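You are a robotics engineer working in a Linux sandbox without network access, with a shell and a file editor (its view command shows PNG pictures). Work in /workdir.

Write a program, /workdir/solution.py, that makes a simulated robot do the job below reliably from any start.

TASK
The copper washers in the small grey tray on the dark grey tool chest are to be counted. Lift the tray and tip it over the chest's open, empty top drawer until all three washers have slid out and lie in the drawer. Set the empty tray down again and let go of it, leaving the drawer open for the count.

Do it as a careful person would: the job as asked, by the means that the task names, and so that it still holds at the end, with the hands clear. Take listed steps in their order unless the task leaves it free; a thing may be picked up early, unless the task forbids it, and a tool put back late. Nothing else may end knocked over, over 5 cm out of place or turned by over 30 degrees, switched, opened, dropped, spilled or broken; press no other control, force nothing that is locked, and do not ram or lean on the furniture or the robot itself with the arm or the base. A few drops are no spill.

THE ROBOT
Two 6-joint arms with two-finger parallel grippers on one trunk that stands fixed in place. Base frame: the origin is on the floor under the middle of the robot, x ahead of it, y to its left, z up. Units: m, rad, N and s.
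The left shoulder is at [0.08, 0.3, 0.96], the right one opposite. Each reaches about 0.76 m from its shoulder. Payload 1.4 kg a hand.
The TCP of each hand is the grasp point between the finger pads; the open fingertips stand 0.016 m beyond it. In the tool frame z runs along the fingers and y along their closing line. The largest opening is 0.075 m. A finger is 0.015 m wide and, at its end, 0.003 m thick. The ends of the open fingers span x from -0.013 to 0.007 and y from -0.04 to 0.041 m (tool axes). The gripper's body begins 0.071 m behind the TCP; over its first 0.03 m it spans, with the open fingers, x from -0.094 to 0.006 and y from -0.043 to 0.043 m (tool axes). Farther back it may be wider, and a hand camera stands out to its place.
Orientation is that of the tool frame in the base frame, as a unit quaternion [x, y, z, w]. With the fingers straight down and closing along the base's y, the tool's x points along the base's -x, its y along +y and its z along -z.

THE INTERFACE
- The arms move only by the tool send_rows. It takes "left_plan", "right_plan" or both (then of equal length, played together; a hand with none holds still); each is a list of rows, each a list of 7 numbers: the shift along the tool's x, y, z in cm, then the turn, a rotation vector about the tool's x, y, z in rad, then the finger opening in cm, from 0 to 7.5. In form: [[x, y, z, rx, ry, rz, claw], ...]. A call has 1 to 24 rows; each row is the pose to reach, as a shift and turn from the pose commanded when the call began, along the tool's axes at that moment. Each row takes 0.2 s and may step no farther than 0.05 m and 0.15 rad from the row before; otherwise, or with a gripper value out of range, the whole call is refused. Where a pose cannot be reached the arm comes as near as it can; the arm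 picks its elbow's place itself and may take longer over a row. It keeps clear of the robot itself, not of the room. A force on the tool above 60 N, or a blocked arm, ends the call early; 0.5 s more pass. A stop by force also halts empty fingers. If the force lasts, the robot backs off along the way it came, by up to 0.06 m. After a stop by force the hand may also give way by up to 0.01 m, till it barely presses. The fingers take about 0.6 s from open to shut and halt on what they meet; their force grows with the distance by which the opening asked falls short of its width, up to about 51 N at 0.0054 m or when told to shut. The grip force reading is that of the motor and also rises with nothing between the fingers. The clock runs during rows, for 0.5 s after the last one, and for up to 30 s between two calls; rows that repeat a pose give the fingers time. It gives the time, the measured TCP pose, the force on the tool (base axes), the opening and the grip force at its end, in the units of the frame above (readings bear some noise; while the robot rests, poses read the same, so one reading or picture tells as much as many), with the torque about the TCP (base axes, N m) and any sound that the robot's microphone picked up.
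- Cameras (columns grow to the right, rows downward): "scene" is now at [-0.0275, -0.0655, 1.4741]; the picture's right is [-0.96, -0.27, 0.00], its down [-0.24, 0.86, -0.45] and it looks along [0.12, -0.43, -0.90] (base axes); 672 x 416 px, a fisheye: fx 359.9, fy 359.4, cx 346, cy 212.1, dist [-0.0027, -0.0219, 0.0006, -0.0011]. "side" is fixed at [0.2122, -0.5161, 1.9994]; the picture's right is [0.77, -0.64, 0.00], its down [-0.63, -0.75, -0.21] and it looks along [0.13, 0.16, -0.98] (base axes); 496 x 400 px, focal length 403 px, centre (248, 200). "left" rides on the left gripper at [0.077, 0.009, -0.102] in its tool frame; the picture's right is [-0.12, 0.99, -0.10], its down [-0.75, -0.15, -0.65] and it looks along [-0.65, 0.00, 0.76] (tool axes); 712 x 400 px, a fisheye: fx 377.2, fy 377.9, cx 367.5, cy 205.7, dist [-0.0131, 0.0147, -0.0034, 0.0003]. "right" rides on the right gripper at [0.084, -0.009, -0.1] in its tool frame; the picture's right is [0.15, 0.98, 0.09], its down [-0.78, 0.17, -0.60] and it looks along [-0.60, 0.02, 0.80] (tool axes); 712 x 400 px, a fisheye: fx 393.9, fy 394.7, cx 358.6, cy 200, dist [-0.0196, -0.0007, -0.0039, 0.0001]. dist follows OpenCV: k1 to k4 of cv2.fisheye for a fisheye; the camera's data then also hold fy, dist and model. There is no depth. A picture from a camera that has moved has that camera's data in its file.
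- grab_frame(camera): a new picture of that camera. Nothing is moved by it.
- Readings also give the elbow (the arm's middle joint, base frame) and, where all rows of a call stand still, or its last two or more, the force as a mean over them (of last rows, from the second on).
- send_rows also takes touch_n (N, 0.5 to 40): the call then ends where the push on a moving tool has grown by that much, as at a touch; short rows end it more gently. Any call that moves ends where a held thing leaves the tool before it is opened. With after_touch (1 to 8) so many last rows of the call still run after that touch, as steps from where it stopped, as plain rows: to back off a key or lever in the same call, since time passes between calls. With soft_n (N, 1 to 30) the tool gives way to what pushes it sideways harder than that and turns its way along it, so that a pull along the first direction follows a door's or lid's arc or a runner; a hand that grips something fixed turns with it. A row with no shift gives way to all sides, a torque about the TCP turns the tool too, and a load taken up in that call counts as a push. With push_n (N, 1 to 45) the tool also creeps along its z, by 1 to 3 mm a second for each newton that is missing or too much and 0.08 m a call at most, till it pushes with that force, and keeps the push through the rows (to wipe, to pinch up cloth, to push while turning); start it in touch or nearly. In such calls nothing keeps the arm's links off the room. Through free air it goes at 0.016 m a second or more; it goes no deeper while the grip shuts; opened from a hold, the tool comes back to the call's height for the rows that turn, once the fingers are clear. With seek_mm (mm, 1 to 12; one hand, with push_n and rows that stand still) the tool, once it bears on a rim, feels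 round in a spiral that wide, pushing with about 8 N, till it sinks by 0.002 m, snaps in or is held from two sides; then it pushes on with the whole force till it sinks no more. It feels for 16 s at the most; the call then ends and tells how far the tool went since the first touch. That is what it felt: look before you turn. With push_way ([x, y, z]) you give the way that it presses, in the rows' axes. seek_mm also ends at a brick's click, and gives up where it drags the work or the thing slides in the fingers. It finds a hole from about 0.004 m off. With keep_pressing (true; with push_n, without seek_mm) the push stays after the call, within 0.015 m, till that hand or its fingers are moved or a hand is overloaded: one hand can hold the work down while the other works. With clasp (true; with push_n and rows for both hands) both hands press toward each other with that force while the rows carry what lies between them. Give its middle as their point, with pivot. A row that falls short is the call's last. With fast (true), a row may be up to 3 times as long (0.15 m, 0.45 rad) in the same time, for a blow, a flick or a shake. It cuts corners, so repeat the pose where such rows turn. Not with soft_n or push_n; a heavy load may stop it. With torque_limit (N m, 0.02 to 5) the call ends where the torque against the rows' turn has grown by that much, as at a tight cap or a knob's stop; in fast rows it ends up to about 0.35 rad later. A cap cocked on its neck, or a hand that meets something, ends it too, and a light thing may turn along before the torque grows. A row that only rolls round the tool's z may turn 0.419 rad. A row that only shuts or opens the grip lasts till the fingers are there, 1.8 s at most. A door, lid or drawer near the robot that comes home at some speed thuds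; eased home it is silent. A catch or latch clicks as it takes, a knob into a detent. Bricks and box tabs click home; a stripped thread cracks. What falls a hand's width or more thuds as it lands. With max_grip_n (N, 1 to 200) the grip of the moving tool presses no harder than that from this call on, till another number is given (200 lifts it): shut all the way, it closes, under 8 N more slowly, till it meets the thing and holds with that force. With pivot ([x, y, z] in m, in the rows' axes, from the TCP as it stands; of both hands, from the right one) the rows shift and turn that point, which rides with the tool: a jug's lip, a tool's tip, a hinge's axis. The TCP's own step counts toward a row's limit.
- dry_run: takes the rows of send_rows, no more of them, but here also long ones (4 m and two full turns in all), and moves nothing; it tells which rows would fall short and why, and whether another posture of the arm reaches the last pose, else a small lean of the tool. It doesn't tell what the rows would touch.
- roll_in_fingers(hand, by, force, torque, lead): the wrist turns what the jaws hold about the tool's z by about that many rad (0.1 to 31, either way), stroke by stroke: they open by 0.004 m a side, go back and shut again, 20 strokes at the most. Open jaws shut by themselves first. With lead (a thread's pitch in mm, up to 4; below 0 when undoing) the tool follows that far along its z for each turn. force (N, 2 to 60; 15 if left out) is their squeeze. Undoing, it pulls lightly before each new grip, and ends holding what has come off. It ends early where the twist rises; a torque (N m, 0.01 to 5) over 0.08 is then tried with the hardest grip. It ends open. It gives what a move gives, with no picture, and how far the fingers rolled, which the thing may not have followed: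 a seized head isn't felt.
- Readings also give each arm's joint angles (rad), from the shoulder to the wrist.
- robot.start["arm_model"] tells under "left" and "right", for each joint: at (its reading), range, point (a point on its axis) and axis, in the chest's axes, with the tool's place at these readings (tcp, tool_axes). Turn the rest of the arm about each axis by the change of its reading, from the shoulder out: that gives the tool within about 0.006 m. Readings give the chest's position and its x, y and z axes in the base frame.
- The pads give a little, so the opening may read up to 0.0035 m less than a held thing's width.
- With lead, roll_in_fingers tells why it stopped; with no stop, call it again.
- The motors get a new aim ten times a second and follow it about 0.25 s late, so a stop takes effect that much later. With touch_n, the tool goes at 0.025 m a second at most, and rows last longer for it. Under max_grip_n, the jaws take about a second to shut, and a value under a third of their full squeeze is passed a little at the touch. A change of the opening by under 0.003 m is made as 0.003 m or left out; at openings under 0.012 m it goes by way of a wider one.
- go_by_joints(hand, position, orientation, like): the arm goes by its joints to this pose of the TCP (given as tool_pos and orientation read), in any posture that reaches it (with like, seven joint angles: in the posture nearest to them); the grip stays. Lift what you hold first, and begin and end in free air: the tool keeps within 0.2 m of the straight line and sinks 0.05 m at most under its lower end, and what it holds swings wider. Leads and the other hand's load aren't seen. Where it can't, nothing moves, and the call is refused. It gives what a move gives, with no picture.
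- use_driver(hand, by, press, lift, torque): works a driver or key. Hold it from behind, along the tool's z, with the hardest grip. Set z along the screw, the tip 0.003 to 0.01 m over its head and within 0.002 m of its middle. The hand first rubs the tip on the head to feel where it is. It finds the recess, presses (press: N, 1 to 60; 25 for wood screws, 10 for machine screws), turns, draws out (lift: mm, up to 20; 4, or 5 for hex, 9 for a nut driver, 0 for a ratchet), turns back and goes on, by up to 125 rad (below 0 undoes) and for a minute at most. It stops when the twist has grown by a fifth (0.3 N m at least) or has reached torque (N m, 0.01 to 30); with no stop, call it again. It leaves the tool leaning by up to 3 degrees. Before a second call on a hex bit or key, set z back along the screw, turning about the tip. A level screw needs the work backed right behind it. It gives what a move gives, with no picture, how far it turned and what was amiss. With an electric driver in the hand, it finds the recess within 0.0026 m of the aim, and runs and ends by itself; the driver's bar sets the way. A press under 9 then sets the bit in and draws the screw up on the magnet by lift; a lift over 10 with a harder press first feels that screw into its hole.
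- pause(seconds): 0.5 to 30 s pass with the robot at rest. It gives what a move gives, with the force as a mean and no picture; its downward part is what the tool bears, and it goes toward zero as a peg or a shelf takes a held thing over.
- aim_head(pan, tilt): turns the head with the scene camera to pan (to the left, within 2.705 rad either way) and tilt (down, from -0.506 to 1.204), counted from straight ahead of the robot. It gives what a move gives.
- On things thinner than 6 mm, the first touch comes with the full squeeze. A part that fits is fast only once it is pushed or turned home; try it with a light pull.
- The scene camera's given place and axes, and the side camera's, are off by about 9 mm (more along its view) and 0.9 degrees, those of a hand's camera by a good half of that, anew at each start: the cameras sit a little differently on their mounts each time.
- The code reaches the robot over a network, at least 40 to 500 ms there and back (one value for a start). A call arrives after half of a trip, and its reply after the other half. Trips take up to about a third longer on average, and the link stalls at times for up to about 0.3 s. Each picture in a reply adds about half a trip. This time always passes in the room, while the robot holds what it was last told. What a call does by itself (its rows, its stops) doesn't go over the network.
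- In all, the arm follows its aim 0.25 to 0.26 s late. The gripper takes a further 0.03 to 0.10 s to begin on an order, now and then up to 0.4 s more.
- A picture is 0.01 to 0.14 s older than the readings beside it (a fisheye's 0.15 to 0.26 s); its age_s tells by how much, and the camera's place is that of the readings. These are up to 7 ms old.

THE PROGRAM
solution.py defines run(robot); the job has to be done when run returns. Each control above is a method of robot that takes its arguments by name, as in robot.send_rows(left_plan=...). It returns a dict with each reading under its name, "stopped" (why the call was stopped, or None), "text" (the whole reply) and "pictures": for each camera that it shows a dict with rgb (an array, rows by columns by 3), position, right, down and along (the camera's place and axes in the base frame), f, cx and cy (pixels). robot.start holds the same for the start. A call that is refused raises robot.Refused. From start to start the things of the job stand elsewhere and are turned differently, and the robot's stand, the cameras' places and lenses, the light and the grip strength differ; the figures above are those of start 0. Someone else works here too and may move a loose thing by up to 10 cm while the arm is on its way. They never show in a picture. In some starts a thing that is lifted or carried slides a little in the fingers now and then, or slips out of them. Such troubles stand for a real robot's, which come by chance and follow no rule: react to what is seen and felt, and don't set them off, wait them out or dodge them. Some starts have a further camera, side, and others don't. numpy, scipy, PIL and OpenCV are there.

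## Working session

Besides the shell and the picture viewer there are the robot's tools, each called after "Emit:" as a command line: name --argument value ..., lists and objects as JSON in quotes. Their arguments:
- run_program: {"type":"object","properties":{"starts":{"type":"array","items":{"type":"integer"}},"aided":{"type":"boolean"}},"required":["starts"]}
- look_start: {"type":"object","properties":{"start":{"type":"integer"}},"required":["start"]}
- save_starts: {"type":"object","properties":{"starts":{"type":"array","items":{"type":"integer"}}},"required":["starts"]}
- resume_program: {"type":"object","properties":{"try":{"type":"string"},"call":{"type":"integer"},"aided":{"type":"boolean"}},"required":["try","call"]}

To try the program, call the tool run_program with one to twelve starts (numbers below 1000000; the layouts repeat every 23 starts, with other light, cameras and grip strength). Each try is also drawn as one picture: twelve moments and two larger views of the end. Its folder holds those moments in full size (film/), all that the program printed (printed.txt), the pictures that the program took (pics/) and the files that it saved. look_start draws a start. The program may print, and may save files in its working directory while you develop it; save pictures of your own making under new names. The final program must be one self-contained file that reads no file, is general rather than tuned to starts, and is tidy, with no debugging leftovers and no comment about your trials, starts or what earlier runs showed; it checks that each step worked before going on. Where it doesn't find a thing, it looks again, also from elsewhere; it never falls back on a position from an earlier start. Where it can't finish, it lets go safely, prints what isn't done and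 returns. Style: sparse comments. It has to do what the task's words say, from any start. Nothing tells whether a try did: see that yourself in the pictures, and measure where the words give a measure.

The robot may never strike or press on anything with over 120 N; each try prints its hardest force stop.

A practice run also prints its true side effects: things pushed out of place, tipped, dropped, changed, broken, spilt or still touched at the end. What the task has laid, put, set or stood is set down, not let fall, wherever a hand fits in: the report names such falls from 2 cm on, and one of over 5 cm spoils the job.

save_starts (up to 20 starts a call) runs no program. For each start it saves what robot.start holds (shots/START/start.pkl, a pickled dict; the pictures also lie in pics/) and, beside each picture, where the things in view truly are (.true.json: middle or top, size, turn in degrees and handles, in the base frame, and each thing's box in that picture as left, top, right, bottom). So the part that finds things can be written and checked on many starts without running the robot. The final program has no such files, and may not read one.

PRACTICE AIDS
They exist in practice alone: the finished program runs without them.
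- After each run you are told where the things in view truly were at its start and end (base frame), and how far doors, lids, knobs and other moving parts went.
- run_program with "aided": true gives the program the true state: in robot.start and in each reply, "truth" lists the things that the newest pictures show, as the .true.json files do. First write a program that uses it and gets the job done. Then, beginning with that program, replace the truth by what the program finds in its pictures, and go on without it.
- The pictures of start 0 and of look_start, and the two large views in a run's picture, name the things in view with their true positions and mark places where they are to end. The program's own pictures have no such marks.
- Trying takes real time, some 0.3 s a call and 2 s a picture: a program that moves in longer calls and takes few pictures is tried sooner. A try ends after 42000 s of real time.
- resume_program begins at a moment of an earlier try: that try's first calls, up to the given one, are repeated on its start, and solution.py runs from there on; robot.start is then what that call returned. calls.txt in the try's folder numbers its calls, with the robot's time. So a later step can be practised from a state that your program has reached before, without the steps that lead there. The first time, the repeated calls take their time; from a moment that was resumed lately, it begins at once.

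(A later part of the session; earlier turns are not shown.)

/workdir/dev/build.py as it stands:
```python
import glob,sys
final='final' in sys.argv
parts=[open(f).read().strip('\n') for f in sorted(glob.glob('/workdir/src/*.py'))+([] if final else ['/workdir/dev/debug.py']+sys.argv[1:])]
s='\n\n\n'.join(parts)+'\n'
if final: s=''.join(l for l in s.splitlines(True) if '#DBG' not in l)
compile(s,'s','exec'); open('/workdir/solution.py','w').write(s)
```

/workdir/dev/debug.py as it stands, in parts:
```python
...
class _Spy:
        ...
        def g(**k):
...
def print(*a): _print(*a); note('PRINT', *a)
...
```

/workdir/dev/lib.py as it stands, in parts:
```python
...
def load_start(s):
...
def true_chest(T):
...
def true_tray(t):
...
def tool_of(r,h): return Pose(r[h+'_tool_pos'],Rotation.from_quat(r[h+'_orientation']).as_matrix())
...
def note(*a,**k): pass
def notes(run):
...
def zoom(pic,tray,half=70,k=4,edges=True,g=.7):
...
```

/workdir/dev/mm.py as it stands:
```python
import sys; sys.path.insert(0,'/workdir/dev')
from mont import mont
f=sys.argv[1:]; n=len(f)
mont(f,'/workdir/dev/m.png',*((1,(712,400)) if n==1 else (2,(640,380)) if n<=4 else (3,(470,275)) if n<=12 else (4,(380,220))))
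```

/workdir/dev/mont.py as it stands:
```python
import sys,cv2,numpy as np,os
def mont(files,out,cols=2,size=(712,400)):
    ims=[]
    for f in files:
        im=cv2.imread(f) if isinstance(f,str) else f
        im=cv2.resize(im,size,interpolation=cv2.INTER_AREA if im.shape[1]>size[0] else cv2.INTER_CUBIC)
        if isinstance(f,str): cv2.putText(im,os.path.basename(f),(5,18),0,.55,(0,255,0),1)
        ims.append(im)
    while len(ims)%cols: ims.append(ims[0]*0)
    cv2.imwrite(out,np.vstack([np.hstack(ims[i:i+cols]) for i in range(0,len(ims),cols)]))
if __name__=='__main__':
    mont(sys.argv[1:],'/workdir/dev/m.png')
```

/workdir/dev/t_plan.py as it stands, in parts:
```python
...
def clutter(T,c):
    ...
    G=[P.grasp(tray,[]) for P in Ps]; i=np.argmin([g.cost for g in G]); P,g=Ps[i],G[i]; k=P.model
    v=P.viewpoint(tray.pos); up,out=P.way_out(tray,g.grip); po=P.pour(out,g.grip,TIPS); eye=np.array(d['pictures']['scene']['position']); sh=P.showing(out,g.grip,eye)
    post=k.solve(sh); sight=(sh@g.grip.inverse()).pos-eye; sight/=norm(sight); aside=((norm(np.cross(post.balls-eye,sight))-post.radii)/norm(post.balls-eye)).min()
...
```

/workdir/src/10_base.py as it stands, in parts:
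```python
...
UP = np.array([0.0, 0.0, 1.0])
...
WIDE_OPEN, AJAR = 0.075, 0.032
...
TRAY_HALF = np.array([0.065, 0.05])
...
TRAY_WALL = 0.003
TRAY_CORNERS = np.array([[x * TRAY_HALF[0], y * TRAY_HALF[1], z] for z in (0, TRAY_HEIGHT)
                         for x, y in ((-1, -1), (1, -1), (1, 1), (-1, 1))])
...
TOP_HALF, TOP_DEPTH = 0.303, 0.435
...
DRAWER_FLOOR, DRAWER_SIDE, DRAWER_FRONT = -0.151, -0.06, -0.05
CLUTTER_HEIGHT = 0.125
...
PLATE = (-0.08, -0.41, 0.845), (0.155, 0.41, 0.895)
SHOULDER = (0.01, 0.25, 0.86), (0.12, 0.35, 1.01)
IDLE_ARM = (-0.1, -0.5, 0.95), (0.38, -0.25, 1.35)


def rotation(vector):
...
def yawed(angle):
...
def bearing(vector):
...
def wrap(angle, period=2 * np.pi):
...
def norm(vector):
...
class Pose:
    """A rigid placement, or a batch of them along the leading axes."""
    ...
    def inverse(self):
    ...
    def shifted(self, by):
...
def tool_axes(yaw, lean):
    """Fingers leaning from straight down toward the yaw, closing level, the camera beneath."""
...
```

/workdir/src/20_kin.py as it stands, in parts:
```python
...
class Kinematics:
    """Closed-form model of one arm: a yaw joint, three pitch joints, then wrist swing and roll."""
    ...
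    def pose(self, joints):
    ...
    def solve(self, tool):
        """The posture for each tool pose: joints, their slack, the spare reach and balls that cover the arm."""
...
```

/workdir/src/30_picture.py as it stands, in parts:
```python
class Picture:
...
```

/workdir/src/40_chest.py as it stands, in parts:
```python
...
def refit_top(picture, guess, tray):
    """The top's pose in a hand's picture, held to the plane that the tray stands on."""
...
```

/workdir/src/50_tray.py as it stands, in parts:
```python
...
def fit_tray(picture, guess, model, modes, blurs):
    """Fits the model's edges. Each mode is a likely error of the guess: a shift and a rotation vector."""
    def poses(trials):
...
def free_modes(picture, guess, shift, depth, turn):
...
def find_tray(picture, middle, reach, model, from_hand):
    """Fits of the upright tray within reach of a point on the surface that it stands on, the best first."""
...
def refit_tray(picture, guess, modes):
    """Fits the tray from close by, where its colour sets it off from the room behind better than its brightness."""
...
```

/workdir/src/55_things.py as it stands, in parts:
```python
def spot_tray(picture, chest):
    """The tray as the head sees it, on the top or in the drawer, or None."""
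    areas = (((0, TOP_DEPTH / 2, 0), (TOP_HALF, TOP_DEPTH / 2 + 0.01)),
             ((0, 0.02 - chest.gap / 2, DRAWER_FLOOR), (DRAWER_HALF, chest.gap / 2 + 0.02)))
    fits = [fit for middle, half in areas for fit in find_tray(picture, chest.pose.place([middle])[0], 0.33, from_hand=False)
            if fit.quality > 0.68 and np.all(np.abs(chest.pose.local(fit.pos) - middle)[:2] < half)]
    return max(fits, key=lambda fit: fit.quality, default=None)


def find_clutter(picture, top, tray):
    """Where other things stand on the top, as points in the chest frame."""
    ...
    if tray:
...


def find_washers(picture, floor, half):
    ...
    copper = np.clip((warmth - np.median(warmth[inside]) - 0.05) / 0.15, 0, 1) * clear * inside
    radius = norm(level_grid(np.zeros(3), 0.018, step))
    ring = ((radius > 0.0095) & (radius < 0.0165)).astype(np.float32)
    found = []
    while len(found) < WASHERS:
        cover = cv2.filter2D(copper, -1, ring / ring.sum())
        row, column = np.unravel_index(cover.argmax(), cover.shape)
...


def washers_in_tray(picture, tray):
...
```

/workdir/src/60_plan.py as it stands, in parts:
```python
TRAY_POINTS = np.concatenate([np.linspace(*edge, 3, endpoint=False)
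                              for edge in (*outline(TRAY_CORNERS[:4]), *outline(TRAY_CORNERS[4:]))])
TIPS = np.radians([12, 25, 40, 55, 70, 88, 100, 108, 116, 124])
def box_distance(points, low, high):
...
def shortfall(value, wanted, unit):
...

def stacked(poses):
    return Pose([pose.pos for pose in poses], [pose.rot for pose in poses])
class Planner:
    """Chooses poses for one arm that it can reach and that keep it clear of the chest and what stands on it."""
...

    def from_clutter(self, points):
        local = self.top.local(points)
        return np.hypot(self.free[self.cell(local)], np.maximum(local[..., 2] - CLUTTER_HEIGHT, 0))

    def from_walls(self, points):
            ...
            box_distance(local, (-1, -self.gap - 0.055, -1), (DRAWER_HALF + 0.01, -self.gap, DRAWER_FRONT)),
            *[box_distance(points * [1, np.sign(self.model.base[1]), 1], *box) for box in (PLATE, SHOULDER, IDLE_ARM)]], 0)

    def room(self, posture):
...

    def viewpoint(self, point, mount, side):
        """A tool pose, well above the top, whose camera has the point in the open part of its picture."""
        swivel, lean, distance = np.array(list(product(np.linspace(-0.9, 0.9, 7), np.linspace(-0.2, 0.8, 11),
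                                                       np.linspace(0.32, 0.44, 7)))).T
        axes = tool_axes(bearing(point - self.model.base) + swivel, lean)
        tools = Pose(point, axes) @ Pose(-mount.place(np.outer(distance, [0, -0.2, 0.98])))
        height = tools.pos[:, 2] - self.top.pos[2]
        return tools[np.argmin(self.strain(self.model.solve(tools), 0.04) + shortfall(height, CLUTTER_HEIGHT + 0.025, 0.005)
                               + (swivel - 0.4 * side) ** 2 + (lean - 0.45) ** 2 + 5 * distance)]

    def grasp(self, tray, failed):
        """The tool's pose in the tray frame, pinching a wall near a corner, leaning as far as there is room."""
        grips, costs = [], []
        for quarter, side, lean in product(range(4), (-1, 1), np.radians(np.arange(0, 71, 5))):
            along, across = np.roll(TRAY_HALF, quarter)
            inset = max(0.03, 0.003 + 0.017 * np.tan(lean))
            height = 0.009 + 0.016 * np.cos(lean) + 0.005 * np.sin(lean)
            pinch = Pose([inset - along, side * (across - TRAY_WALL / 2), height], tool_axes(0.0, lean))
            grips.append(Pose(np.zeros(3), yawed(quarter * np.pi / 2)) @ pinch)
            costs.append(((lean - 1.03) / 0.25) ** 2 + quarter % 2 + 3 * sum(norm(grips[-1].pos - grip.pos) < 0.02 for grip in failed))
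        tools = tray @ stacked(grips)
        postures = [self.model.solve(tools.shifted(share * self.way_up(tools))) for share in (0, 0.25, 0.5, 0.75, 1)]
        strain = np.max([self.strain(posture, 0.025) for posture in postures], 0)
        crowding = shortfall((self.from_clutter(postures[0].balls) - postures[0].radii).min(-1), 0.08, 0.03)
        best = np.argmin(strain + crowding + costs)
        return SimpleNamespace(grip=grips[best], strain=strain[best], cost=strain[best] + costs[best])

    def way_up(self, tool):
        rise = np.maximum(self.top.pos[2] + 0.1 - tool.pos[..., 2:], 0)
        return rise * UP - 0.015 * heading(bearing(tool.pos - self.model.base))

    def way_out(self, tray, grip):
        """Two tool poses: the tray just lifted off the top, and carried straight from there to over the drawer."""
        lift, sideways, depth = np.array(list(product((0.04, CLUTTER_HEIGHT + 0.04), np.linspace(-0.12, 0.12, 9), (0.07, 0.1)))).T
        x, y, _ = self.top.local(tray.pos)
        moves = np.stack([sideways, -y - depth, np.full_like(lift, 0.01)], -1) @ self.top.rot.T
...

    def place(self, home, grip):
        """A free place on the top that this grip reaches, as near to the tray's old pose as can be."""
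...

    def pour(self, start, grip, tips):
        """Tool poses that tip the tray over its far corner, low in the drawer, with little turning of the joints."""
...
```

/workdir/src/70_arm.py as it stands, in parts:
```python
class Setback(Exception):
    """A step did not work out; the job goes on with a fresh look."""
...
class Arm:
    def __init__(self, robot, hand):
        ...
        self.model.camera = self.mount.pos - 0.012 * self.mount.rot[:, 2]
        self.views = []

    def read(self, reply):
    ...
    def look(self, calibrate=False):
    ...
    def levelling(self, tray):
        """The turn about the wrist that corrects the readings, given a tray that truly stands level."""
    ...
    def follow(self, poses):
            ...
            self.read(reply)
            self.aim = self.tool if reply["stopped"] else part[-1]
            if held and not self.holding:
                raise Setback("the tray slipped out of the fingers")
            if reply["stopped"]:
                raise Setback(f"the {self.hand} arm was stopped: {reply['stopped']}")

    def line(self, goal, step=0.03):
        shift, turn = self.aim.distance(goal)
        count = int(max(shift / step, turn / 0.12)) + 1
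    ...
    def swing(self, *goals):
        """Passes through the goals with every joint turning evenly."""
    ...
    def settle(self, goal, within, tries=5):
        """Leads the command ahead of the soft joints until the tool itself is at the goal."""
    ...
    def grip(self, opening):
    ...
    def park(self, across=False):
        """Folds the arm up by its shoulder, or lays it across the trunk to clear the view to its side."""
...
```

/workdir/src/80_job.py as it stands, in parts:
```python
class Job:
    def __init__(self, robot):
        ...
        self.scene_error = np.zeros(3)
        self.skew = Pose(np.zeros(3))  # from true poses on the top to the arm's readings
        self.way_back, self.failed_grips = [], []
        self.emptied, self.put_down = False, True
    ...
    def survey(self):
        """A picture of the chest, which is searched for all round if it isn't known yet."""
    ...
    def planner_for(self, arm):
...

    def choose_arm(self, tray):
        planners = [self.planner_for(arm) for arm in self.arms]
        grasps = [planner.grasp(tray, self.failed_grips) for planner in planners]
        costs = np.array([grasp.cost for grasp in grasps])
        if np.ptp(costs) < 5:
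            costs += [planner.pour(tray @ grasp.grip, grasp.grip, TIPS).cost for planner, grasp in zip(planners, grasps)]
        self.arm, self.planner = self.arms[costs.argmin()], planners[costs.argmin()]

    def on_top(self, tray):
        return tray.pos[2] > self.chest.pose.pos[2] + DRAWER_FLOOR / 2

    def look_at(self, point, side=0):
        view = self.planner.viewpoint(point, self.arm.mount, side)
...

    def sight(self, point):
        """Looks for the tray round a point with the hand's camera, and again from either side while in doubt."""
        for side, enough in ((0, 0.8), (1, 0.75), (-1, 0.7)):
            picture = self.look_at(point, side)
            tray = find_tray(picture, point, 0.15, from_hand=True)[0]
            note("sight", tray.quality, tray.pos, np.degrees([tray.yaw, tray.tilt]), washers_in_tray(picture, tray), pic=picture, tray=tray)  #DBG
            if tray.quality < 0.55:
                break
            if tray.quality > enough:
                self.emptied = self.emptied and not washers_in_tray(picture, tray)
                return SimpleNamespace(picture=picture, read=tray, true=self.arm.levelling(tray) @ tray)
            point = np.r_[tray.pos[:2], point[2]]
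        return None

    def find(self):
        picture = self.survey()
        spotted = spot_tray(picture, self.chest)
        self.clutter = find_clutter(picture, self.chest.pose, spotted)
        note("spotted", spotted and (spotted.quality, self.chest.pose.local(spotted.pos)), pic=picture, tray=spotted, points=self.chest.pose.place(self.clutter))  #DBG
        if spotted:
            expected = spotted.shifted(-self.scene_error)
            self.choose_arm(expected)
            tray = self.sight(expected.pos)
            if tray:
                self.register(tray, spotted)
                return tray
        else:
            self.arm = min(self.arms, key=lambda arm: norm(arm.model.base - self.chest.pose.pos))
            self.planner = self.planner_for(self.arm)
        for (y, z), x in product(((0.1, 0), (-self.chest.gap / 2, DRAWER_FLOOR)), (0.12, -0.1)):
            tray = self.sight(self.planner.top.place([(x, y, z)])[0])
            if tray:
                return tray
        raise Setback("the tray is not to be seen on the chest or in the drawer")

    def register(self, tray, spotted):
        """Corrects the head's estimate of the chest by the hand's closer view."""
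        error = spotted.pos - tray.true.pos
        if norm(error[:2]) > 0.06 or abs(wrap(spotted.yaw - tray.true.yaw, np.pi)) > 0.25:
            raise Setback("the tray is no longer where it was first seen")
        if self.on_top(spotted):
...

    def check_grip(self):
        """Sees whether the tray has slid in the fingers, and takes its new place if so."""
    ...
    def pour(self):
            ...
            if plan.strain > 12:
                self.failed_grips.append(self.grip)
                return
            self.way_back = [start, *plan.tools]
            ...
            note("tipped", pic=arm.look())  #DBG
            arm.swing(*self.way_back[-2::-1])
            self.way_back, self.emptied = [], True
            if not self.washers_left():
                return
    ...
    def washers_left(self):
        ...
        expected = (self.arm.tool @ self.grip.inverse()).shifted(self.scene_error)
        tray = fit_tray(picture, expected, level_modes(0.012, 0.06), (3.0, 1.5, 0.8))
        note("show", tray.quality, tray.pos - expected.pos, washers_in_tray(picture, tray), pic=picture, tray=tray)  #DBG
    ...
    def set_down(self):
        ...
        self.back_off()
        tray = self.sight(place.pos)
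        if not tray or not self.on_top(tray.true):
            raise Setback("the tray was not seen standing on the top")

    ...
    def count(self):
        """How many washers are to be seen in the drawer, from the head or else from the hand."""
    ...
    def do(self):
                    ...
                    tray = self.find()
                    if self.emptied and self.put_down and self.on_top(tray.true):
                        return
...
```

```bash
cd /workdir && cat > dev/ed.py <<'EOF'
def sub(f,a,b,n=1):
    f='/workdir/'+f; s=open(f).read(); assert s.count(a)>=1,(f,a); open(f,'w').write(s.replace(a,b) if n==0 else s.replace(a,b,n))
def between(f,a,b,new):
    f='/workdir/'+f; s=open(f).read(); i=s.index(a); j=s.index(b,i+1) if b else len(s); open(f,'w').write(s[:i]+new+s[j:])
EOF
cd dev && python - <<'EOF'
from ed import *
f='src/60_plan.py'
sub(f,'''            *[box_distance(points * [1, np.sign(self.model.base[1]), 1], *box) for box in (PLATE, SHOULDER, IDLE_ARM)]], 0)
''','''            *[box_distance(mirrored, *box) - BODY_MARGIN for box in (PLATE, SHOULDER, IDLE_ARM)]], 0)
''')
sub(f,'''        local = self.top.local(points)
        local[..., 0] = np.abs''','''        local, mirrored = self.top.local(points), points * [1, np.sign(self.model.base[1]), 1]
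        local[..., 0] = np.abs''')
sub('src/10_base.py','''(0.38, -0.25, 1.35)
''','''(0.38, -0.25, 1.35)
BODY_MARGIN = 0.012
''')
sub(f,'''    def from_clutter(self''','''    def in_drawer(self, point):
        return point[2] < self.top.pos[2] + DRAWER_FLOOR / 2

    def from_clutter(self''')
between(f,'    def viewpoint','    def way_up','''    def viewpoint(self, point, mount, side):
        """A tool pose, well above the top, whose camera has the point in the open part of its picture."""
        swivel, lean, distance = combinations(np.linspace(-1.2, 1.2, 9), np.linspace(-0.4, 0.8, 13),
                                              np.linspace(0.32, 0.46, 8))
        axes = tool_axes(bearing(point - self.model.base) + swivel, lean)
        tools = Pose(point, axes) @ Pose(-mount.place(np.outer(distance, [0, -0.2, 0.98])))
        low = shortfall(tools.pos[:, 2] - self.top.pos[2], CLUTTER_HEIGHT + 0.025, 0.005)
        slant = ((tools @ mount).pos - point) @ self.top.rot[:, 1] / 0.12 if self.in_drawer(point) else lean - 0.45
        return tools[np.argmin(self.strain(self.model.solve(tools), 0.04) + low + slant ** 2
                               + (swivel - 0.4 * side) ** 2 + 5 * distance)]

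    def grasp(self, tray, failed):
        """The tool's pose in the tray frame, pinching a wall near a corner: flat on the top, steep in the drawer."""
        sunk, grips, costs = self.in_drawer(tray.pos), [], []
        for quarter, side, lean in product(range(4), (-1, 1), np.radians(np.arange(-20, 71, 5))):
            along, across = np.roll(TRAY_HALF, quarter)
            inset = max(0.03, 0.003 + 0.017 * np.tan(lean))
            height = 0.009 + 0.016 * np.cos(lean) + 0.005 * abs(np.sin(lean))
            pinch = Pose([inset - along, side * (across - TRAY_WALL / 2), height], tool_axes(0.0, lean))
            grips.append(Pose(np.zeros(3), yawed(quarter * np.pi / 2)) @ pinch)
            failures = sum(np.all(np.less(grips[-1].distance(grip), (0.02, 0.3))) for grip in failed)
            costs.append(3 * failures + ((lean - 0.4) ** 2 if sunk else ((lean - 1.03) / 0.25) ** 2 + quarter % 2))
        grips = stacked(grips)
        tools = tray @ grips
        postures = [self.model.solve(tools.shifted(share * self.way_up(tools))) for share in np.linspace(0, 1, 7)]
        strain = np.max([self.strain(posture, 0.035 if sunk else 0.025) for posture in postures], 0)
        if sunk:
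            x, yaw = combinations(np.linspace(-0.21, 0.21, 7), np.radians(np.arange(0, 360, 20)))
            places = (self.top @ Pose(np.outer(x, [1, 0, 0]) + [0, 0.085, 0], yawed(yaw)))[:, None]
            costs += self.placing_strain(places, grips).min(0)
        crowding = shortfall((self.from_clutter(postures[0].balls) - postures[0].radii).min(-1), 0.08, 0.03)
        best = np.argmin(strain + crowding + costs)
        return SimpleNamespace(grip=grips[best], strain=strain[best], cost=strain[best] + costs[best])

''')
between(f,'    def place(self','    def pour(self','''    def way_from_under(self, tray):
        """The shift that lifts the tray off the drawer's floor and brings it out from under the top."""
        deepest = self.top.local(tray.place(TRAY_CORNERS))[:, 1].max()
        return 0.02 * UP - max(deepest + 0.03, 0) * self.top.rot[:, 1]

    def placing_strain(self, trays, grip):
        local = self.top.local(trays.pos)
        inside = np.minimum(local[..., 1], TOP_HALF - np.abs(local[..., 0]))
        crowding = shortfall(self.from_clutter(trays.place(TRAY_POINTS)).min(-1), 0.035, 0.01)
        return self.strain(self.model.solve(trays @ grip), 0.025) + crowding + shortfall(inside, 0.075, 0.01)

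    def place(self, home, grip):
        """A free place on the top that this grip reaches, as near to the tray's old pose as can be."""
        x, y, turn = combinations(*[np.linspace(-0.2, 0.2, 21)] * 2, np.radians(np.arange(0, 360, 15)))
        shifts = np.stack([x, y, np.full_like(x, self.top.pos[2] - home.pos[2])], -1) @ self.top.rot.T
        trays = Pose(home.pos + shifts, yawed(home.yaw + turn))
        return trays[np.argmin(self.placing_strain(trays, grip) + norm(shifts) / 0.02 + np.abs(wrap(turn, np.pi)) / 0.2)]

''')
sub(f,"np.array(list(product((0.04, CLUTTER_HEIGHT + 0.04), np.linspace(-0.12, 0.12, 9), (0.07, 0.1)))).T","combinations((0.04, CLUTTER_HEIGHT + 0.04), np.linspace(-0.12, 0.12, 9), (0.07, 0.1))")
sub(f,'''def stacked(''','''def combinations(*ranges):
    return np.array(list(product(*ranges))).T


def stacked(''')
sub('dev/t_plan.py','v=P.viewpoint(tray.pos)',"h=('left','right')[i]; v=P.viewpoint(tray.pos,tool_of(d,h).inverse()@Picture(d['pictures'][h]).camera,0)")
EOF
cat > t_drawer.py <<'EOF'
from t_plan import *
rnd=np.random.default_rng(0)
for s in range(23):
    d,T=load_start(s); c=true_chest(T); home=true_tray(T['bolt tray'])
    Ps=[Planner(Kinematics(d,h),c.pose,c.gap,clutter(T,c.pose)) for h in('left','right')]
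    i=np.argmin([P.grasp(home,[]).cost for P in Ps]); out=[]
    for k in range(6):
        tray=c.pose@Pose([rnd.uniform(-.14,.14),rnd.uniform(.08-c.gap,-.05),DRAWER_FLOOR],yawed(rnd.uniform(0,3.14)))
        G=[P.grasp(tray,[]) for P in Ps]; g=G[i]
        out.append('%3d:%4.1f/%4.1f%s'%(round(np.degrees(np.arcsin(-g.grip.rot[2,0]))),g.strain,g.cost,'(%.0f)'%G[1-i].cost if G[1-i].cost<g.cost-1 else '   '))
    h=('left','right')[i]; m=tool_of(d,h).inverse()@Picture(d['pictures'][h]).camera; p=c.pose.place([(0,-c.gap/2,DRAWER_FLOOR)])[0]
    v=Ps[i].viewpoint(p,m,0)
    print('%2d'%s,*out,c.pose.local((v@m).pos)-c.pose.local(p))
EOF
python t_drawer.py; python t_plan.py | awk '{print}' | sed 's/view.*pour/pour/; s/show.*//'
```

```text
 0   0: 3.3/ 3.5     25: 0.0/ 0.0     25: 0.0/ 0.0     15: 0.0/ 0.0     10: 0.0/ 0.1     15: 0.0/ 0.0    [ 0.198 -0.136  0.393]
 1  15: 0.7/ 0.7     15: 0.3/ 0.3     25: 0.1/ 0.2     25: 0.9/ 0.9     30: 0.0/ 0.0     20: 0.7/ 0.7    [-0.223 -0.096  0.391]
 2  35: 0.0/ 0.0     50:11.7/12.0(3)  35:11.0/11.0(5)  45: 3.3/ 3.5     50: 9.4/ 9.6     30: 8.9/11.4    [ 0.053 -0.213  0.404]
 3  45: 1.6/ 2.0(0)  45: 1.6/ 1.8(0)  20: 0.0/ 6.3(2)  45: 1.6/ 2.0(0)  45: 2.6/ 2.7(0)  50: 7.7/ 8.0(0) [-0.2   -0.105  0.401]
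 4  40: 5.9/ 6.0(0)  35: 2.4/ 2.5(0)  45: 2.7/ 2.8     45: 1.6/ 1.8     40: 5.2/ 5.3     40: 6.2/ 6.3    [ 0.135 -0.197  0.393]
 5  45: 7.4/ 7.6     60:35.1/35.6(17)  45: 1.6/ 1.8     45: 5.2/ 5.3     50: 7.8/ 8.1     45:15.1/15.2(13) [ 0.08  -0.221  0.395]
 6  25: 0.0/ 0.0     25: 0.0/ 0.0     15: 0.2/ 0.2     20: 0.0/ 0.0     25: 0.0/ 0.0     25: 0.0/ 0.0    [ 0.201 -0.113  0.398]
 7  35: 0.0/ 0.1     35: 0.0/ 0.0     -5: 0.4/ 0.6     20: 0.0/ 0.0      0: 3.3/ 3.5     25: 0.0/ 0.0    [ 0.223 -0.083  0.394]
 8  30: 0.1/ 0.1     25: 0.0/ 0.0      0: 0.2/ 0.4     25: 0.0/ 0.0     25: 0.0/ 0.0     -5: 0.5/ 0.8    [-0.243  0.018  0.39 ]
 9  10: 1.1/ 1.2     40: 0.5/ 0.6     35: 1.4/ 1.4     40: 0.0/ 0.1     10: 1.7/ 1.7      5: 2.2/ 2.4    [-0.185 -0.077  0.392]
10  40: 0.0/ 0.1     45: 1.6/ 1.8     40: 6.0/ 6.1     40:20.8/20.9(6)  40: 1.0/ 1.0     40:34.6/34.7(7) [ 0.184 -0.156  0.392]
11  45:34.0/34.4     50: 7.7/ 7.9     45: 3.3/ 3.4     50:13.6/13.8     55:23.4/23.7     45:32.4/32.9    [ 0.246 -0.149  0.359]
12  25: 0.0/ 0.0     25: 0.0/ 0.0     25: 0.0/ 0.0     25: 0.0/ 0.0     25: 0.0/ 0.0     30: 0.0/ 0.0    [-0.239 -0.091  0.383]
13  45: 2.9/ 3.1     50:21.7/22.0(2)  45: 9.7/ 9.9(1)  45:15.2/15.4(0)  45:15.5/15.7(2)  45:23.4/23.5(1) [ 0.162 -0.194  0.385]
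14  25: 0.0/ 0.0     25: 0.0/ 0.0     25: 0.0/ 0.0     25: 0.0/ 0.0     15: 0.6/ 0.6     25: 0.0/ 0.0    [-0.185 -0.12   0.404]
15  25: 0.0/ 0.0     25: 0.4/ 0.4     25: 0.0/ 0.0     40: 0.1/ 0.2     25: 3.5/ 3.5     25: 0.0/ 0.0    [ 0.109 -0.184  0.407]
16  25: 0.0/ 0.0     25: 0.0/ 0.0     25: 0.0/ 0.0     40: 0.1/ 0.2     25: 0.0/ 0.0     30: 0.0/ 0.0    [ 0.166 -0.146  0.403]
17  40: 0.0/ 0.1     45: 1.6/ 1.8(1)  45: 1.6/ 1.8(1)  45: 1.6/ 1.8     40: 0.0/ 0.1     45: 1.6/ 1.8(1) [ 0.14  -0.181  0.399]
18  25: 0.0/ 0.0     30: 0.0/ 0.0     40: 0.0/ 0.1    -10: 4.6/ 5.2(0)  25: 0.0/ 0.0     40: 0.0/ 0.1    [-0.254  0.025  0.383]
19  45: 1.6/ 1.9     45: 7.7/ 8.2(4)  45: 1.6/ 1.8     45: 1.6/ 1.8     45:20.3/20.5(2)  45: 2.3/ 2.4    [ 0.094 -0.209  0.399]
20  45: 5.5/ 5.7      0: 5.1/ 5.3      0: 6.2/ 6.4      0: 6.0/ 6.1      0: 0.8/ 1.0    -10: 3.5/ 3.9    [-0.19  -0.114  0.403]
21  25: 0.0/ 0.0     25: 0.0/ 0.0     15: 0.0/ 0.0     25: 0.0/ 0.0     25: 0.0/ 0.0     25: 0.0/ 0.0    [ 0.176 -0.156  0.396]
22  50:32.9/33.1(10)  45:20.5/20.6(8)  45: 1.6/ 1.8     50:39.9/40.1(15)  45: 1.6/ 1.8     45: 1.6/ 1.8(0) [-0.084 -0.204  0.404]
0 R [-0.033 -0.049] 60 [   0.  5639.7] pour 0.0 [0.033 0.041 0.332 1.662] 
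1 L [-0.033 -0.049] 60 [   0.  5705.4] pour 0.0 [0.05  0.025 0.29  1.415] 
2 R [-0.033 -0.049] 60 [ 0.  52.1] pour 0.1 [0.04  0.03  0.379 1.767] 
3 L [-0.033 -0.049] 60 [0. 0.] pour 0.6 [0.034 0.029 0.227 1.963] 
4 R [-0.033 -0.049] 60 [0.  0.1] pour 0.3 [0.04  0.031 0.416 1.885] 
5 R [-0.033 -0.049] 60 [ 0.  22.9] pour 0.4 [0.044 0.025 0.417 2.018] 
6 R [-0.033 -0.049] 60 [   0.  7622.9] pour 0.0 [0.04  0.032 0.285 1.529] 
7 L [-0.033 -0.049] 60 [   0.  6450.6] pour 0.0 [0.039 0.035 0.374 1.598] 
8 L [-0.033 -0.049] 60 [   0.  4311.6] pour 0.2 [0.036 0.047 0.255 3.155] 
9 L [-0.033 -0.049] 60 [   0.  5051.3] pour 0.1 [0.039 0.029 0.388 1.643] 
10 R [-0.033 -0.049] 60 [ 0.  11.5] pour 0.0 [0.045 0.03  0.321 1.729] 
11 R [-0.026 -0.049] 65 [  0.  759.8] pour 4.6 [0.015 0.023 0.245 2.968] 
12 L [-0.033 -0.049] 60 [   0.  7096.4] pour 0.0 [0.045 0.028 0.275 1.393] 
13 R [-0.033 -0.049] 60 [0.  0.1] pour 0.1 [0.039 0.032 0.379 1.879] 
14 L [-0.033 -0.049] 60 [   0.  6781.2] pour 0.0 [0.039 0.031 0.249 1.473] 
15 R [-0.033 -0.049] 60 [ 0.  36.7] pour 0.0 [0.052 0.024 0.28  1.499] 
16 R [-0.033 -0.049] 60 [ 0.  34.4] pour 0.0 [0.04  0.027 0.315 1.522] 
17 R [-0.033 -0.049] 60 [0.  0.7] pour 0.0 [0.04  0.032 0.271 1.669] 
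18 L [-0.033 -0.049] 60 [0. 0.] pour 0.5 [0.035 0.029 0.223 1.969] 
19 R [-0.033 -0.049] 60 [ 0.  50.3] pour 0.0 [0.055 0.028 0.296 1.567] 
20 L [-0.033 -0.049] 60 [   0.  4839.3] pour 0.5 [0.027 0.028 0.334 2.002] 
21 R [-0.033 -0.049] 60 [   0.  7853.3] pour 0.0 [0.039 0.029 0.259 1.46 ] 
22 R [-0.033 -0.049] 60 [0. 0.] pour 0.2 [0.057 0.031 0.362 1.767] 
```

```bash
cd /workdir/dev && python - <<'EOF'
from ed import *
f='src/60_plan.py'
sub(f,'''        for quarter, side, lean in product(range(4), (-1, 1), np.radians(np.arange(-20, 71, 5))):
''','''        leans, ends = np.radians(np.arange(-20, 71, 5)), (1, 0, -1) if sunk else (1,)
        for quarter, side, lean, end in product(range(4), (-1, 1), leans, ends):
''')
sub(f,"Pose([inset - along, side","Pose([end * (inset - along), side")
sub(f,"pinching a wall near a corner: flat on the top, steep in the drawer.","pinching a wall: flat and near a corner on the top, steep in the drawer.")
EOF
python t_drawer.py | grep -E "^( 2| 4| 5|10|11|13|19|20|22) "
```

```text
 2  35: 0.0/ 0.0     45: 2.0/ 2.2     50:10.7/10.9(5)  45: 3.3/ 3.5     45: 4.4/ 4.6     45: 4.4/ 4.6    [ 0.053 -0.213  0.404]
 4  45: 3.6/ 4.4(0)  45: 1.6/ 1.8(0)  45: 2.7/ 2.8     45: 1.6/ 1.8     40: 5.2/ 5.3     45: 1.6/ 1.8    [ 0.135 -0.197  0.393]
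 5  45: 7.4/ 7.6     50:16.6/16.8     45: 1.6/ 1.8     45: 5.2/ 5.3     50: 7.8/ 8.1     50: 9.9/10.5    [ 0.08  -0.221  0.395]
10  40: 0.0/ 0.1     45: 1.6/ 1.8     45: 1.6/ 2.0     40:20.8/20.9(6)  40: 1.0/ 1.0     50: 9.3/ 9.5(7) [ 0.184 -0.156  0.392]
11  55:28.5/28.8     50: 7.7/ 7.9     45: 3.3/ 3.4     50:13.6/13.8     55:23.4/23.7     50:13.2/13.7    [ 0.246 -0.149  0.359]
13  45: 2.9/ 3.1     50:19.8/20.2(2)  50: 7.7/ 8.1(1)  50: 7.7/ 8.0(0)  50: 7.7/ 7.9(2)  50:18.2/18.5(1) [ 0.162 -0.194  0.385]
19  45: 1.6/ 1.9     45: 7.7/ 8.2(3)  45: 1.6/ 1.8(0)  45: 1.6/ 1.8(0)  50: 7.7/ 8.3(2)  45: 2.3/ 2.4    [ 0.094 -0.209  0.399]
20 -20: 4.9/ 5.5      0: 5.1/ 5.3      0: 6.2/ 6.4      0: 6.0/ 6.1      5: 0.4/ 0.5      0: 3.3/ 3.5    [-0.19  -0.114  0.403]
22  50:32.9/33.1(10)  50:18.8/19.6(5)  45: 1.6/ 1.8     50: 8.6/18.6(15)  45: 1.6/ 1.8     45: 1.6/ 1.8(0) [-0.084 -0.204  0.404]
```

```bash
cd /workdir/dev && python - <<'EOF'
from ed import *
f='src/55_things.py'
between(f,'def spot_tray','def find_clutter','''def spot_tray(picture, top):
    """The tray on the top as the head sees it, or None."""
    middle = np.array([0, TOP_DEPTH / 2, 0])
    for fit in find_tray(picture, top.place([middle])[0], 0.33, body_edges, from_hand=False):
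        if fit.quality > 0.68 and np.all(np.abs(top.local(fit.pos) - middle)[:2] < [TOP_HALF, TOP_DEPTH / 2 + 0.01]):
            return fit
    return None


''')
sub(f,'''    ring = ((radius > 0.0095) & (radius < 0.0165)).astype(np.float32)
''','''    ring, around = (radius > 0.0095) & (radius < 0.0165), (radius > 0.021) & (radius < 0.027)
    pattern = (ring / ring.sum() - 0.8 * around / around.sum()).astype(np.float32)
''')
sub(f,"np.zeros(3), 0.018, step","np.zeros(3), 0.027, step")
sub(f,"cv2.filter2D(copper, -1, ring / ring.sum())","cv2.filter2D(copper, -1, pattern)")

f='src/70_arm.py'
sub(f,'''            self.aim = self.tool if reply["stopped"] else part[-1]
''','''            short = "out of reach" in reply["text"]
            self.aim = self.tool if reply["stopped"] or short else part[-1]
''')
sub(f,'''{reply['stopped']}")
''','''{reply['stopped']}")
            if short and np.any(np.greater(self.tool.distance(part[-1]), (0.04, 0.15))):
                raise Setback(f"the {self.hand} arm fell short of its goal")
''')
sub(f,'''        self.views = []
''','''        self.skew = Pose(np.zeros(3))  # from true poses on the top to this arm's readings
        self.views = []
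''')

f='src/80_job.py'
sub(f,'''        self.skew = Pose(np.zeros(3))  # from true poses on the top to the arm's readings
''','')
sub(f,'self.skew','arm.skew',0)
sub(f,'spot_tray(picture, chest)','spot_tray(picture, chest.pose)')
between(f,'    def choose_arm','    def look_at','''    def choose_arm(self, tray):
        planners = [self.planner_for(arm) for arm in self.arms]
        grasps = [planner.grasp(tray, self.failed_grips) for planner in planners]
        costs = np.array([grasp.cost for grasp in grasps])
        if np.ptp(costs) < 5 and not self.emptied and not planners[0].in_drawer(tray.pos):
            costs += [planner.pour(tray @ grasp.grip, grasp.grip, TIPS).cost for planner, grasp in zip(planners, grasps)]
        self.arm, self.planner = self.arms[costs.argmin()], planners[costs.argmin()]

''')
between(f,'    def sight','    def check_grip','''    def sight(self, point):
        """Looks for the tray round a point with the hand's camera, and again from either side while in doubt."""
        sunk = self.planner.in_drawer(point)
        model, sure = (rim_edges, 0.62) if sunk else (body_edges, 0.8)
        for side, leeway in ((0, 0), (1, 0.05), (-1, 0.1)):
            picture = self.look_at(point, side)
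            tray = find_tray(picture, point, 0.15, model, from_hand=True)[0]
            note("sight", tray.quality, tray.pos, np.degrees([tray.yaw, tray.tilt]), washers_in_tray(picture, tray), pic=picture, tray=tray)  #DBG
            if tray.quality < sure - 0.25:
                break
            if tray.quality > sure - leeway:
                self.emptied = self.emptied and not washers_in_tray(picture, tray)
                true = Pose(tray.pos, yawed(tray.yaw)) if sunk else self.arm.levelling(tray) @ tray
                return SimpleNamespace(picture=picture, read=tray, true=true, sunk=sunk)
            point = np.r_[tray.pos[:2], point[2]]
        return None

    def search(self):
        """Goes over the drawer and the top with the hand's camera."""
        self.planner = self.planner_for(self.arm)
        rows = [(-self.chest.gap / 2, DRAWER_FLOOR), (0.1, 0)]
        for (y, z), x in product(rows[::-1] if self.put_down else rows, (0.07, -0.1, 0.18)):
            tray = self.sight(self.planner.top.place([(x, y, z)])[0])
            if tray:
                return tray
        raise Setback("the tray is not to be seen standing on the chest or in the drawer")

    def find(self):
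        picture = self.survey()
        spotted = spot_tray(picture, self.chest.pose)
        self.clutter = find_clutter(picture, self.chest.pose, spotted)
        note("spotted", spotted and (spotted.quality, self.chest.pose.local(spotted.pos)), pic=picture, tray=spotted, points=self.chest.pose.place(self.clutter))  #DBG
        self.arm = min(self.arms, key=lambda arm: norm(arm.model.base - self.chest.pose.pos))
        if spotted:
            expected = spotted.shifted(-self.scene_error)
            self.choose_arm(expected)
            tray = self.sight(expected.pos)
            if tray:
                self.register(tray, spotted)
                return tray
        tray, looker = self.search(), self.arm
        self.clutter = find_clutter(picture, self.chest.pose, tray.true.shifted(self.scene_error))
        self.choose_arm(tray.true)
        if self.arm is looker:
            return tray
        looker.park()
        return self.sight(tray.true.pos) or self.search()

    def register(self, tray, spotted):
        """Corrects the head's estimate of the chest by the hand's closer view."""
        error = spotted.pos - tray.true.pos
        if norm(error[:2]) > 0.06 or abs(wrap(spotted.yaw - tray.true.yaw, np.pi)) > 0.25:
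            raise Setback("the tray is no longer where it was first seen")
        top = refit_top(tray.picture, self.chest.pose.shifted(tray.read.pos - spotted.pos + error / 2), tray.read)
        note("top", top.quality, error, self.chest.pose.pos - (tray.true @ tray.read.inverse() @ top.pose).pos)  #DBG
        if top.quality > 0.33:
            error[:2] = (self.chest.pose.pos - (tray.true @ tray.read.inverse() @ top.pose).pos)[:2]
        self.scene_error = error
        self.planner = self.planner_for(self.arm)

    def close_look(self, tray, calibrate):
        picture = self.arm.look(calibrate)
        modes = free_modes(picture, tray, 0.007, 0.007, 0.015)
        if self.planner.in_drawer(tray.pos):
            seen = fit_tray(picture, tray, rim_edges, modes, (16.0, 7.0, 3.0))
        else:
            seen = refit_tray(picture, tray, modes)
        note("close", seen.quality, 1000 * seen.local(self.arm.tool.pos), 1000 * (seen.pos - tray.pos), pic=picture, tray=seen)  #DBG
        return seen if seen.quality > 0.4 and norm(seen.pos - tray.pos) < 0.035 else None

    def pinch(self, found, grip):
        """Lowers the fingers astride the tray's wall and shuts them; gives the grip that they truly took."""
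        arm, tray = self.arm, found.read
        arm.opening = AJAR
        arm.swing((tray @ grip).shifted(self.planner.way_up(found.true @ grip)))
        back = 0 if found.sunk else 0.025 * np.cross(UP, grip.rot[:, 1])
        arm.settle(tray @ grip.shifted(0.048 * UP + back), 0.006)
        tray = self.close_look(tray, calibrate=True)
        if not tray:
            raise Setback("the tray is no longer under the hand")
        arm.settle(tray @ grip.shifted(0.033 * UP), 0.004)
        arm.settle(tray @ grip, 0.002)
        tray = self.close_look(tray, calibrate=False) or tray
        arm.settle(tray @ grip, 0.004, tries=3)
        miss = tray.local(arm.tool.pos) - grip.pos
        arm.grip(0)
        note("shut", arm.gap, 1000 * miss)  #DBG
        if not arm.holding or arm.gap > 0.005:
            arm.grip(AJAR)
            raise Setback("the fingers did not close on the tray's wall")
        return grip.shifted(miss - grip.rot[:, 1] * (miss @ grip.rot[:, 1]))

    def pick_up(self, found):
        arm = self.arm
        grasp = self.planner.grasp(found.true, self.failed_grips)
        note("grasp", arm.hand, grasp.strain, 1000 * grasp.grip.pos, 180 - np.degrees(grasp.grip.tilt))  #DBG
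        if grasp.strain > 16:
            raise Setback("the tray is out of reach")
        self.failed_grips.append(grasp.grip)
        self.grip = self.pinch(found, grasp.grip)
        self.failed_grips.pop()
        self.put_down = False
        if found.sunk:
            arm.settle(arm.tool.shifted(self.planner.way_from_under(found.true)), 0.008, tries=2)
            arm.settle(arm.tool.shifted(self.planner.way_up(arm.tool)), 0.01, tries=2)
            return
        arm.skew, self.home = arm.tool @ (found.true @ self.grip).inverse(), self.home or found.true
        lifted, out = self.planner.way_out(found.true, self.grip)
        arm.settle(arm.skew @ lifted, 0.008, tries=3)
        self.check_grip()
        arm.line(arm.aim.shifted(out.pos - lifted.pos), 0.025)

''')
sub(f,'''            arm.swing(*self.way_back[-2::-1])
            self.way_back, self.emptied = [], True
''','''            self.emptied = True
            arm.swing(*self.way_back[-2::-1])
            self.way_back = []
''')
sub(f,"self.failed_grips.append(self.grip)\n                return","self.failed_grips += [self.grip] * 2\n                return")
sub(f,"fit_tray(picture, expected, level_modes","fit_tray(picture, expected, body_edges, level_modes")
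sub(f,'''        tray = self.sight(place.pos)
        if not tray or not self.on_top(tray.true):
''','''        if not self.sight(place.pos):
            self.put_down = False
''')
sub(f,"self.put_down and self.on_top(tray.true)","self.put_down and not tray.sunk")
sub('src/60_plan.py',"3 * failures +","0.8 * failures ** 2 +")
EOF
grep -n "on_top" ../src/*.py; python - <<'EOF'
from lib import *
for run in sorted(os.listdir('/workdir/runs')):
    if not os.path.exists(f'/workdir/runs/{run}/notes.pkl') or run<'010': continue
    N=notes(run); print(run,[(n.tag[:2],washers_in_tray(n.pic,n.tray)) for n in N if n.tag in('sight','show','spotted') and n.tray][:14])
EOF
cat > drop.py <<'EOF'
_follow = Arm.follow
_DROP = {'done': False}
def follow(self, poses):
    job = _DROP['job']
    if not _DROP['done'] and self.holding and job.grip is not None and not job.put_down:
        for i, pose in enumerate(poses):
            tray = pose @ job.grip.inverse()
            if _when(job, tray, job.planner.top.local(tray.pos)):
                _DROP['done'] = True
                _follow(self, poses[:i + 1]); note('DROP', job.planner.top.local(tray.pos), np.degrees(tray.tilt))
                self.opening = 0.014; _follow(self, [self.aim] * 6); self.opening = 0; self.gap = 0; _follow(self, [self.aim] * 3)
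                raise Setback('test drop')
    _follow(self, poses)
Arm.follow = follow
_init = Job.__init__
def __init__(self, robot): _DROP['job'] = self; _init(self, robot)
Job.__init__ = __init__
EOF
echo "def _when(job, tray, local): return job.emptied and tray.tilt < 0.3" > when.py; cd .. && python dev/build.py dev/drop.py dev/when.py
```

```text
010_start46 [('sp', 3), ('si', 3), ('si', 3), ('si', 0), ('si', 0), ('si', 0), ('sp', 3), ('si', 3), ('si', 3), ('si', 0), ('si', 0), ('si', 1), ('sp', 3), ('si', 3)]
010_start48 [('sp', 3), ('si', 3), ('sh', 0), ('si', 0)]
010_start54 [('sp', 3), ('si', 3), ('sh', 0), ('si', 0)]
011_start0 [('sp', 3), ('si', 3), ('sh', 0), ('si', 0)]
011_start20 [('sp', 3), ('si', 3), ('sp', 3), ('si', 3), ('si', 0), ('si', 2), ('si', 0), ('si', 0), ('si', 2), ('si', 0), ('si', 0), ('si', 2), ('si', 0), ('si', 0)]
011_start46 [('sp', 3), ('si', 3), ('sh', 0), ('si', 0)]
011_start53 [('sp', 3), ('si', 3), ('sh', 3), ('si', 0)]
011_start57 [('sp', 3), ('si', 3), ('si', 2), ('si', 3), ('sp', 3), ('si', 3), ('sp', 3), ('si', 3), ('sp', 3), ('si', 3), ('sp', 3), ('si', 3), ('sh', 0), ('si', 0)]
011_start62 [('sp', 3), ('si', 3), ('sh', 0), ('si', 0)]
012_start20 []
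013_start20 []
```

```bash
cd /workdir && grep show runs/01[01]*/notes.txt; python dev/mm.py runs/01[01]*/n*_show.jpg
```

```text
runs/010_start48/notes.txt:44 t61 show 0.462 [-0.006 -0.012 0.000] 0
runs/010_start54/notes.txt:54 t83 show 0.100 [-0.017 -0.013 0.000] 0
runs/011_start0/notes.txt:50 t74 show 0.539 [0.014 -0.013 0.000] 0
runs/011_start46/notes.txt:49 t70 show 0.374 [-0.001 -0.008 0.000] 0
runs/011_start53/notes.txt:49 t80 show 0.21 [-0.009 0.022 0.000] 3
runs/011_start57/notes.txt:127 t169 show 0.346 [-0.031 0.005 0.000] 0
runs/011_start62/notes.txt:49 t72 show 0.553 [-0.005 -0.006 0.000] 0
```

View /workdir/dev/m.png

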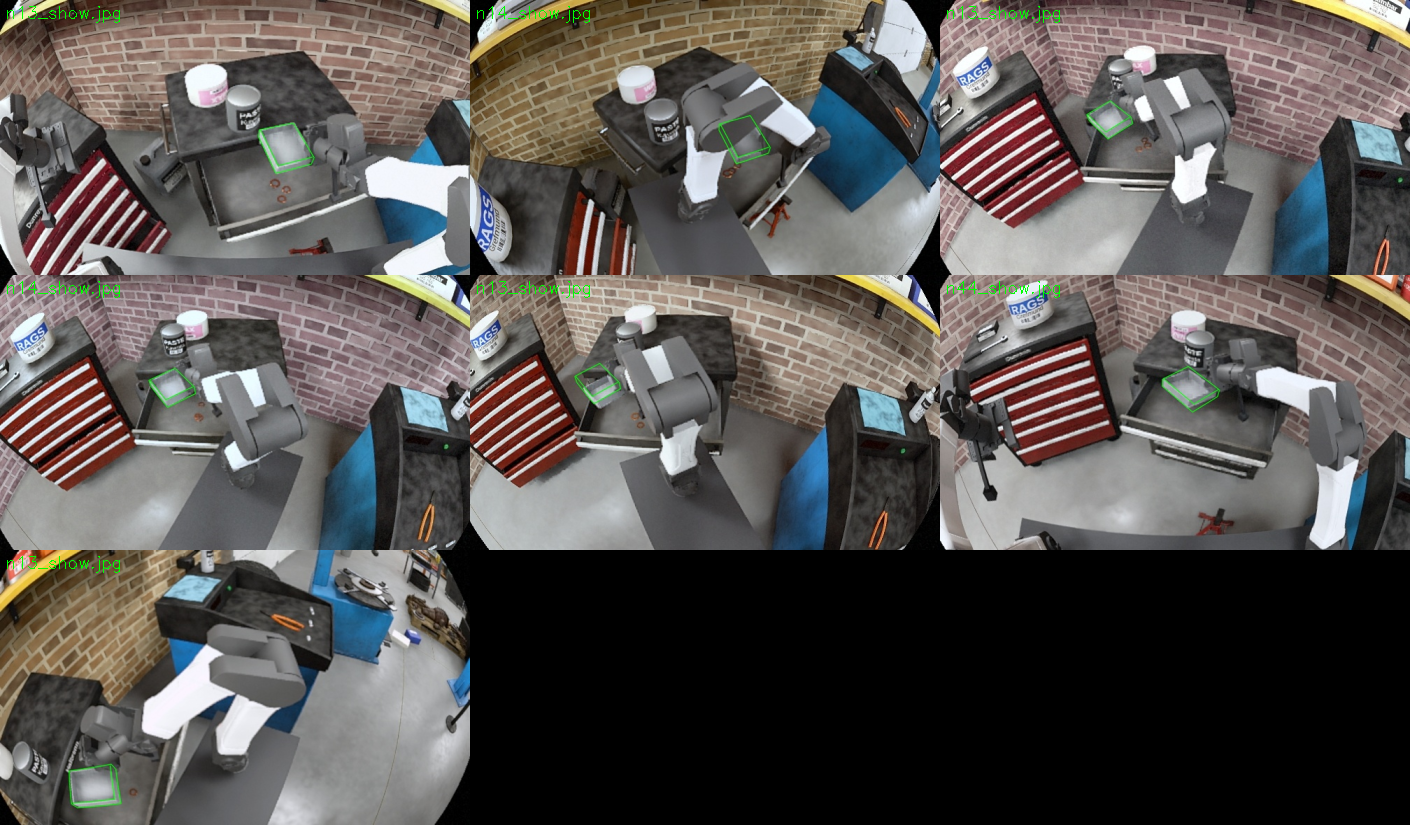

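```bash
cd /workdir/dev && python - <<'EOF'
from lib import *
ims=[]
for run in sorted(os.listdir('/workdir/runs')):
    if not os.path.exists(f'/workdir/runs/{run}/notes.pkl') or run<'010': continue
    for n in notes(run):
        if n.tag=='show':
            l=[x for x in open(f'/workdir/runs/{run}/notes.txt') if ' show ' in x][0]; off=np.array(l.split('[')[1].split(']')[0].split(),float)
            e=n.tray.shifted(-off)
            f=fit_tray(n.pic,e,rim_edges,free_modes(n.pic,e,.012,.012,.05),(3.,1.5,1.))
            g=find_tray(n.pic,e.pos,.04,rim_edges,False)[0]
            print(run,round(f.quality,2),f.pos-e.pos,washers_in_tray(n.pic,f),round(g.quality,2),g.pos-e.pos,washers_in_tray(n.pic,g)); ims.append(zoom(n.pic,f,50,2))
cv2.imwrite('m.png',np.hstack(ims))
EOF
```

```text
010_start48 0.41 [-0.009 -0.012  0.003] 0 0.4 [-0.007 -0.013  0.   ] 0
010_start54 0.12 [-0.012 -0.008 -0.01 ] 0 0.11 [-0.02  -0.018  0.   ] 0
011_start0 0.33 [ 0.002 -0.005  0.004] 0 0.21 [ 0.007 -0.007  0.   ] 0
011_start46 0.26 [-0.002 -0.006 -0.002] 0 0.24 [-0.008 -0.002  0.   ] 0
011_start53 0.19 [-0.004  0.002 -0.   ] 3 0.23 [ 0.01  -0.032  0.   ] 1
011_start57 0.3 [-0.02   0.012 -0.024] 0 0.16 [-0.034 -0.009  0.   ] 1
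011_start62 0.47 [ 0.001 -0.007 -0.014] 0 0.32 [ 0.013 -0.013  0.   ] 1
```

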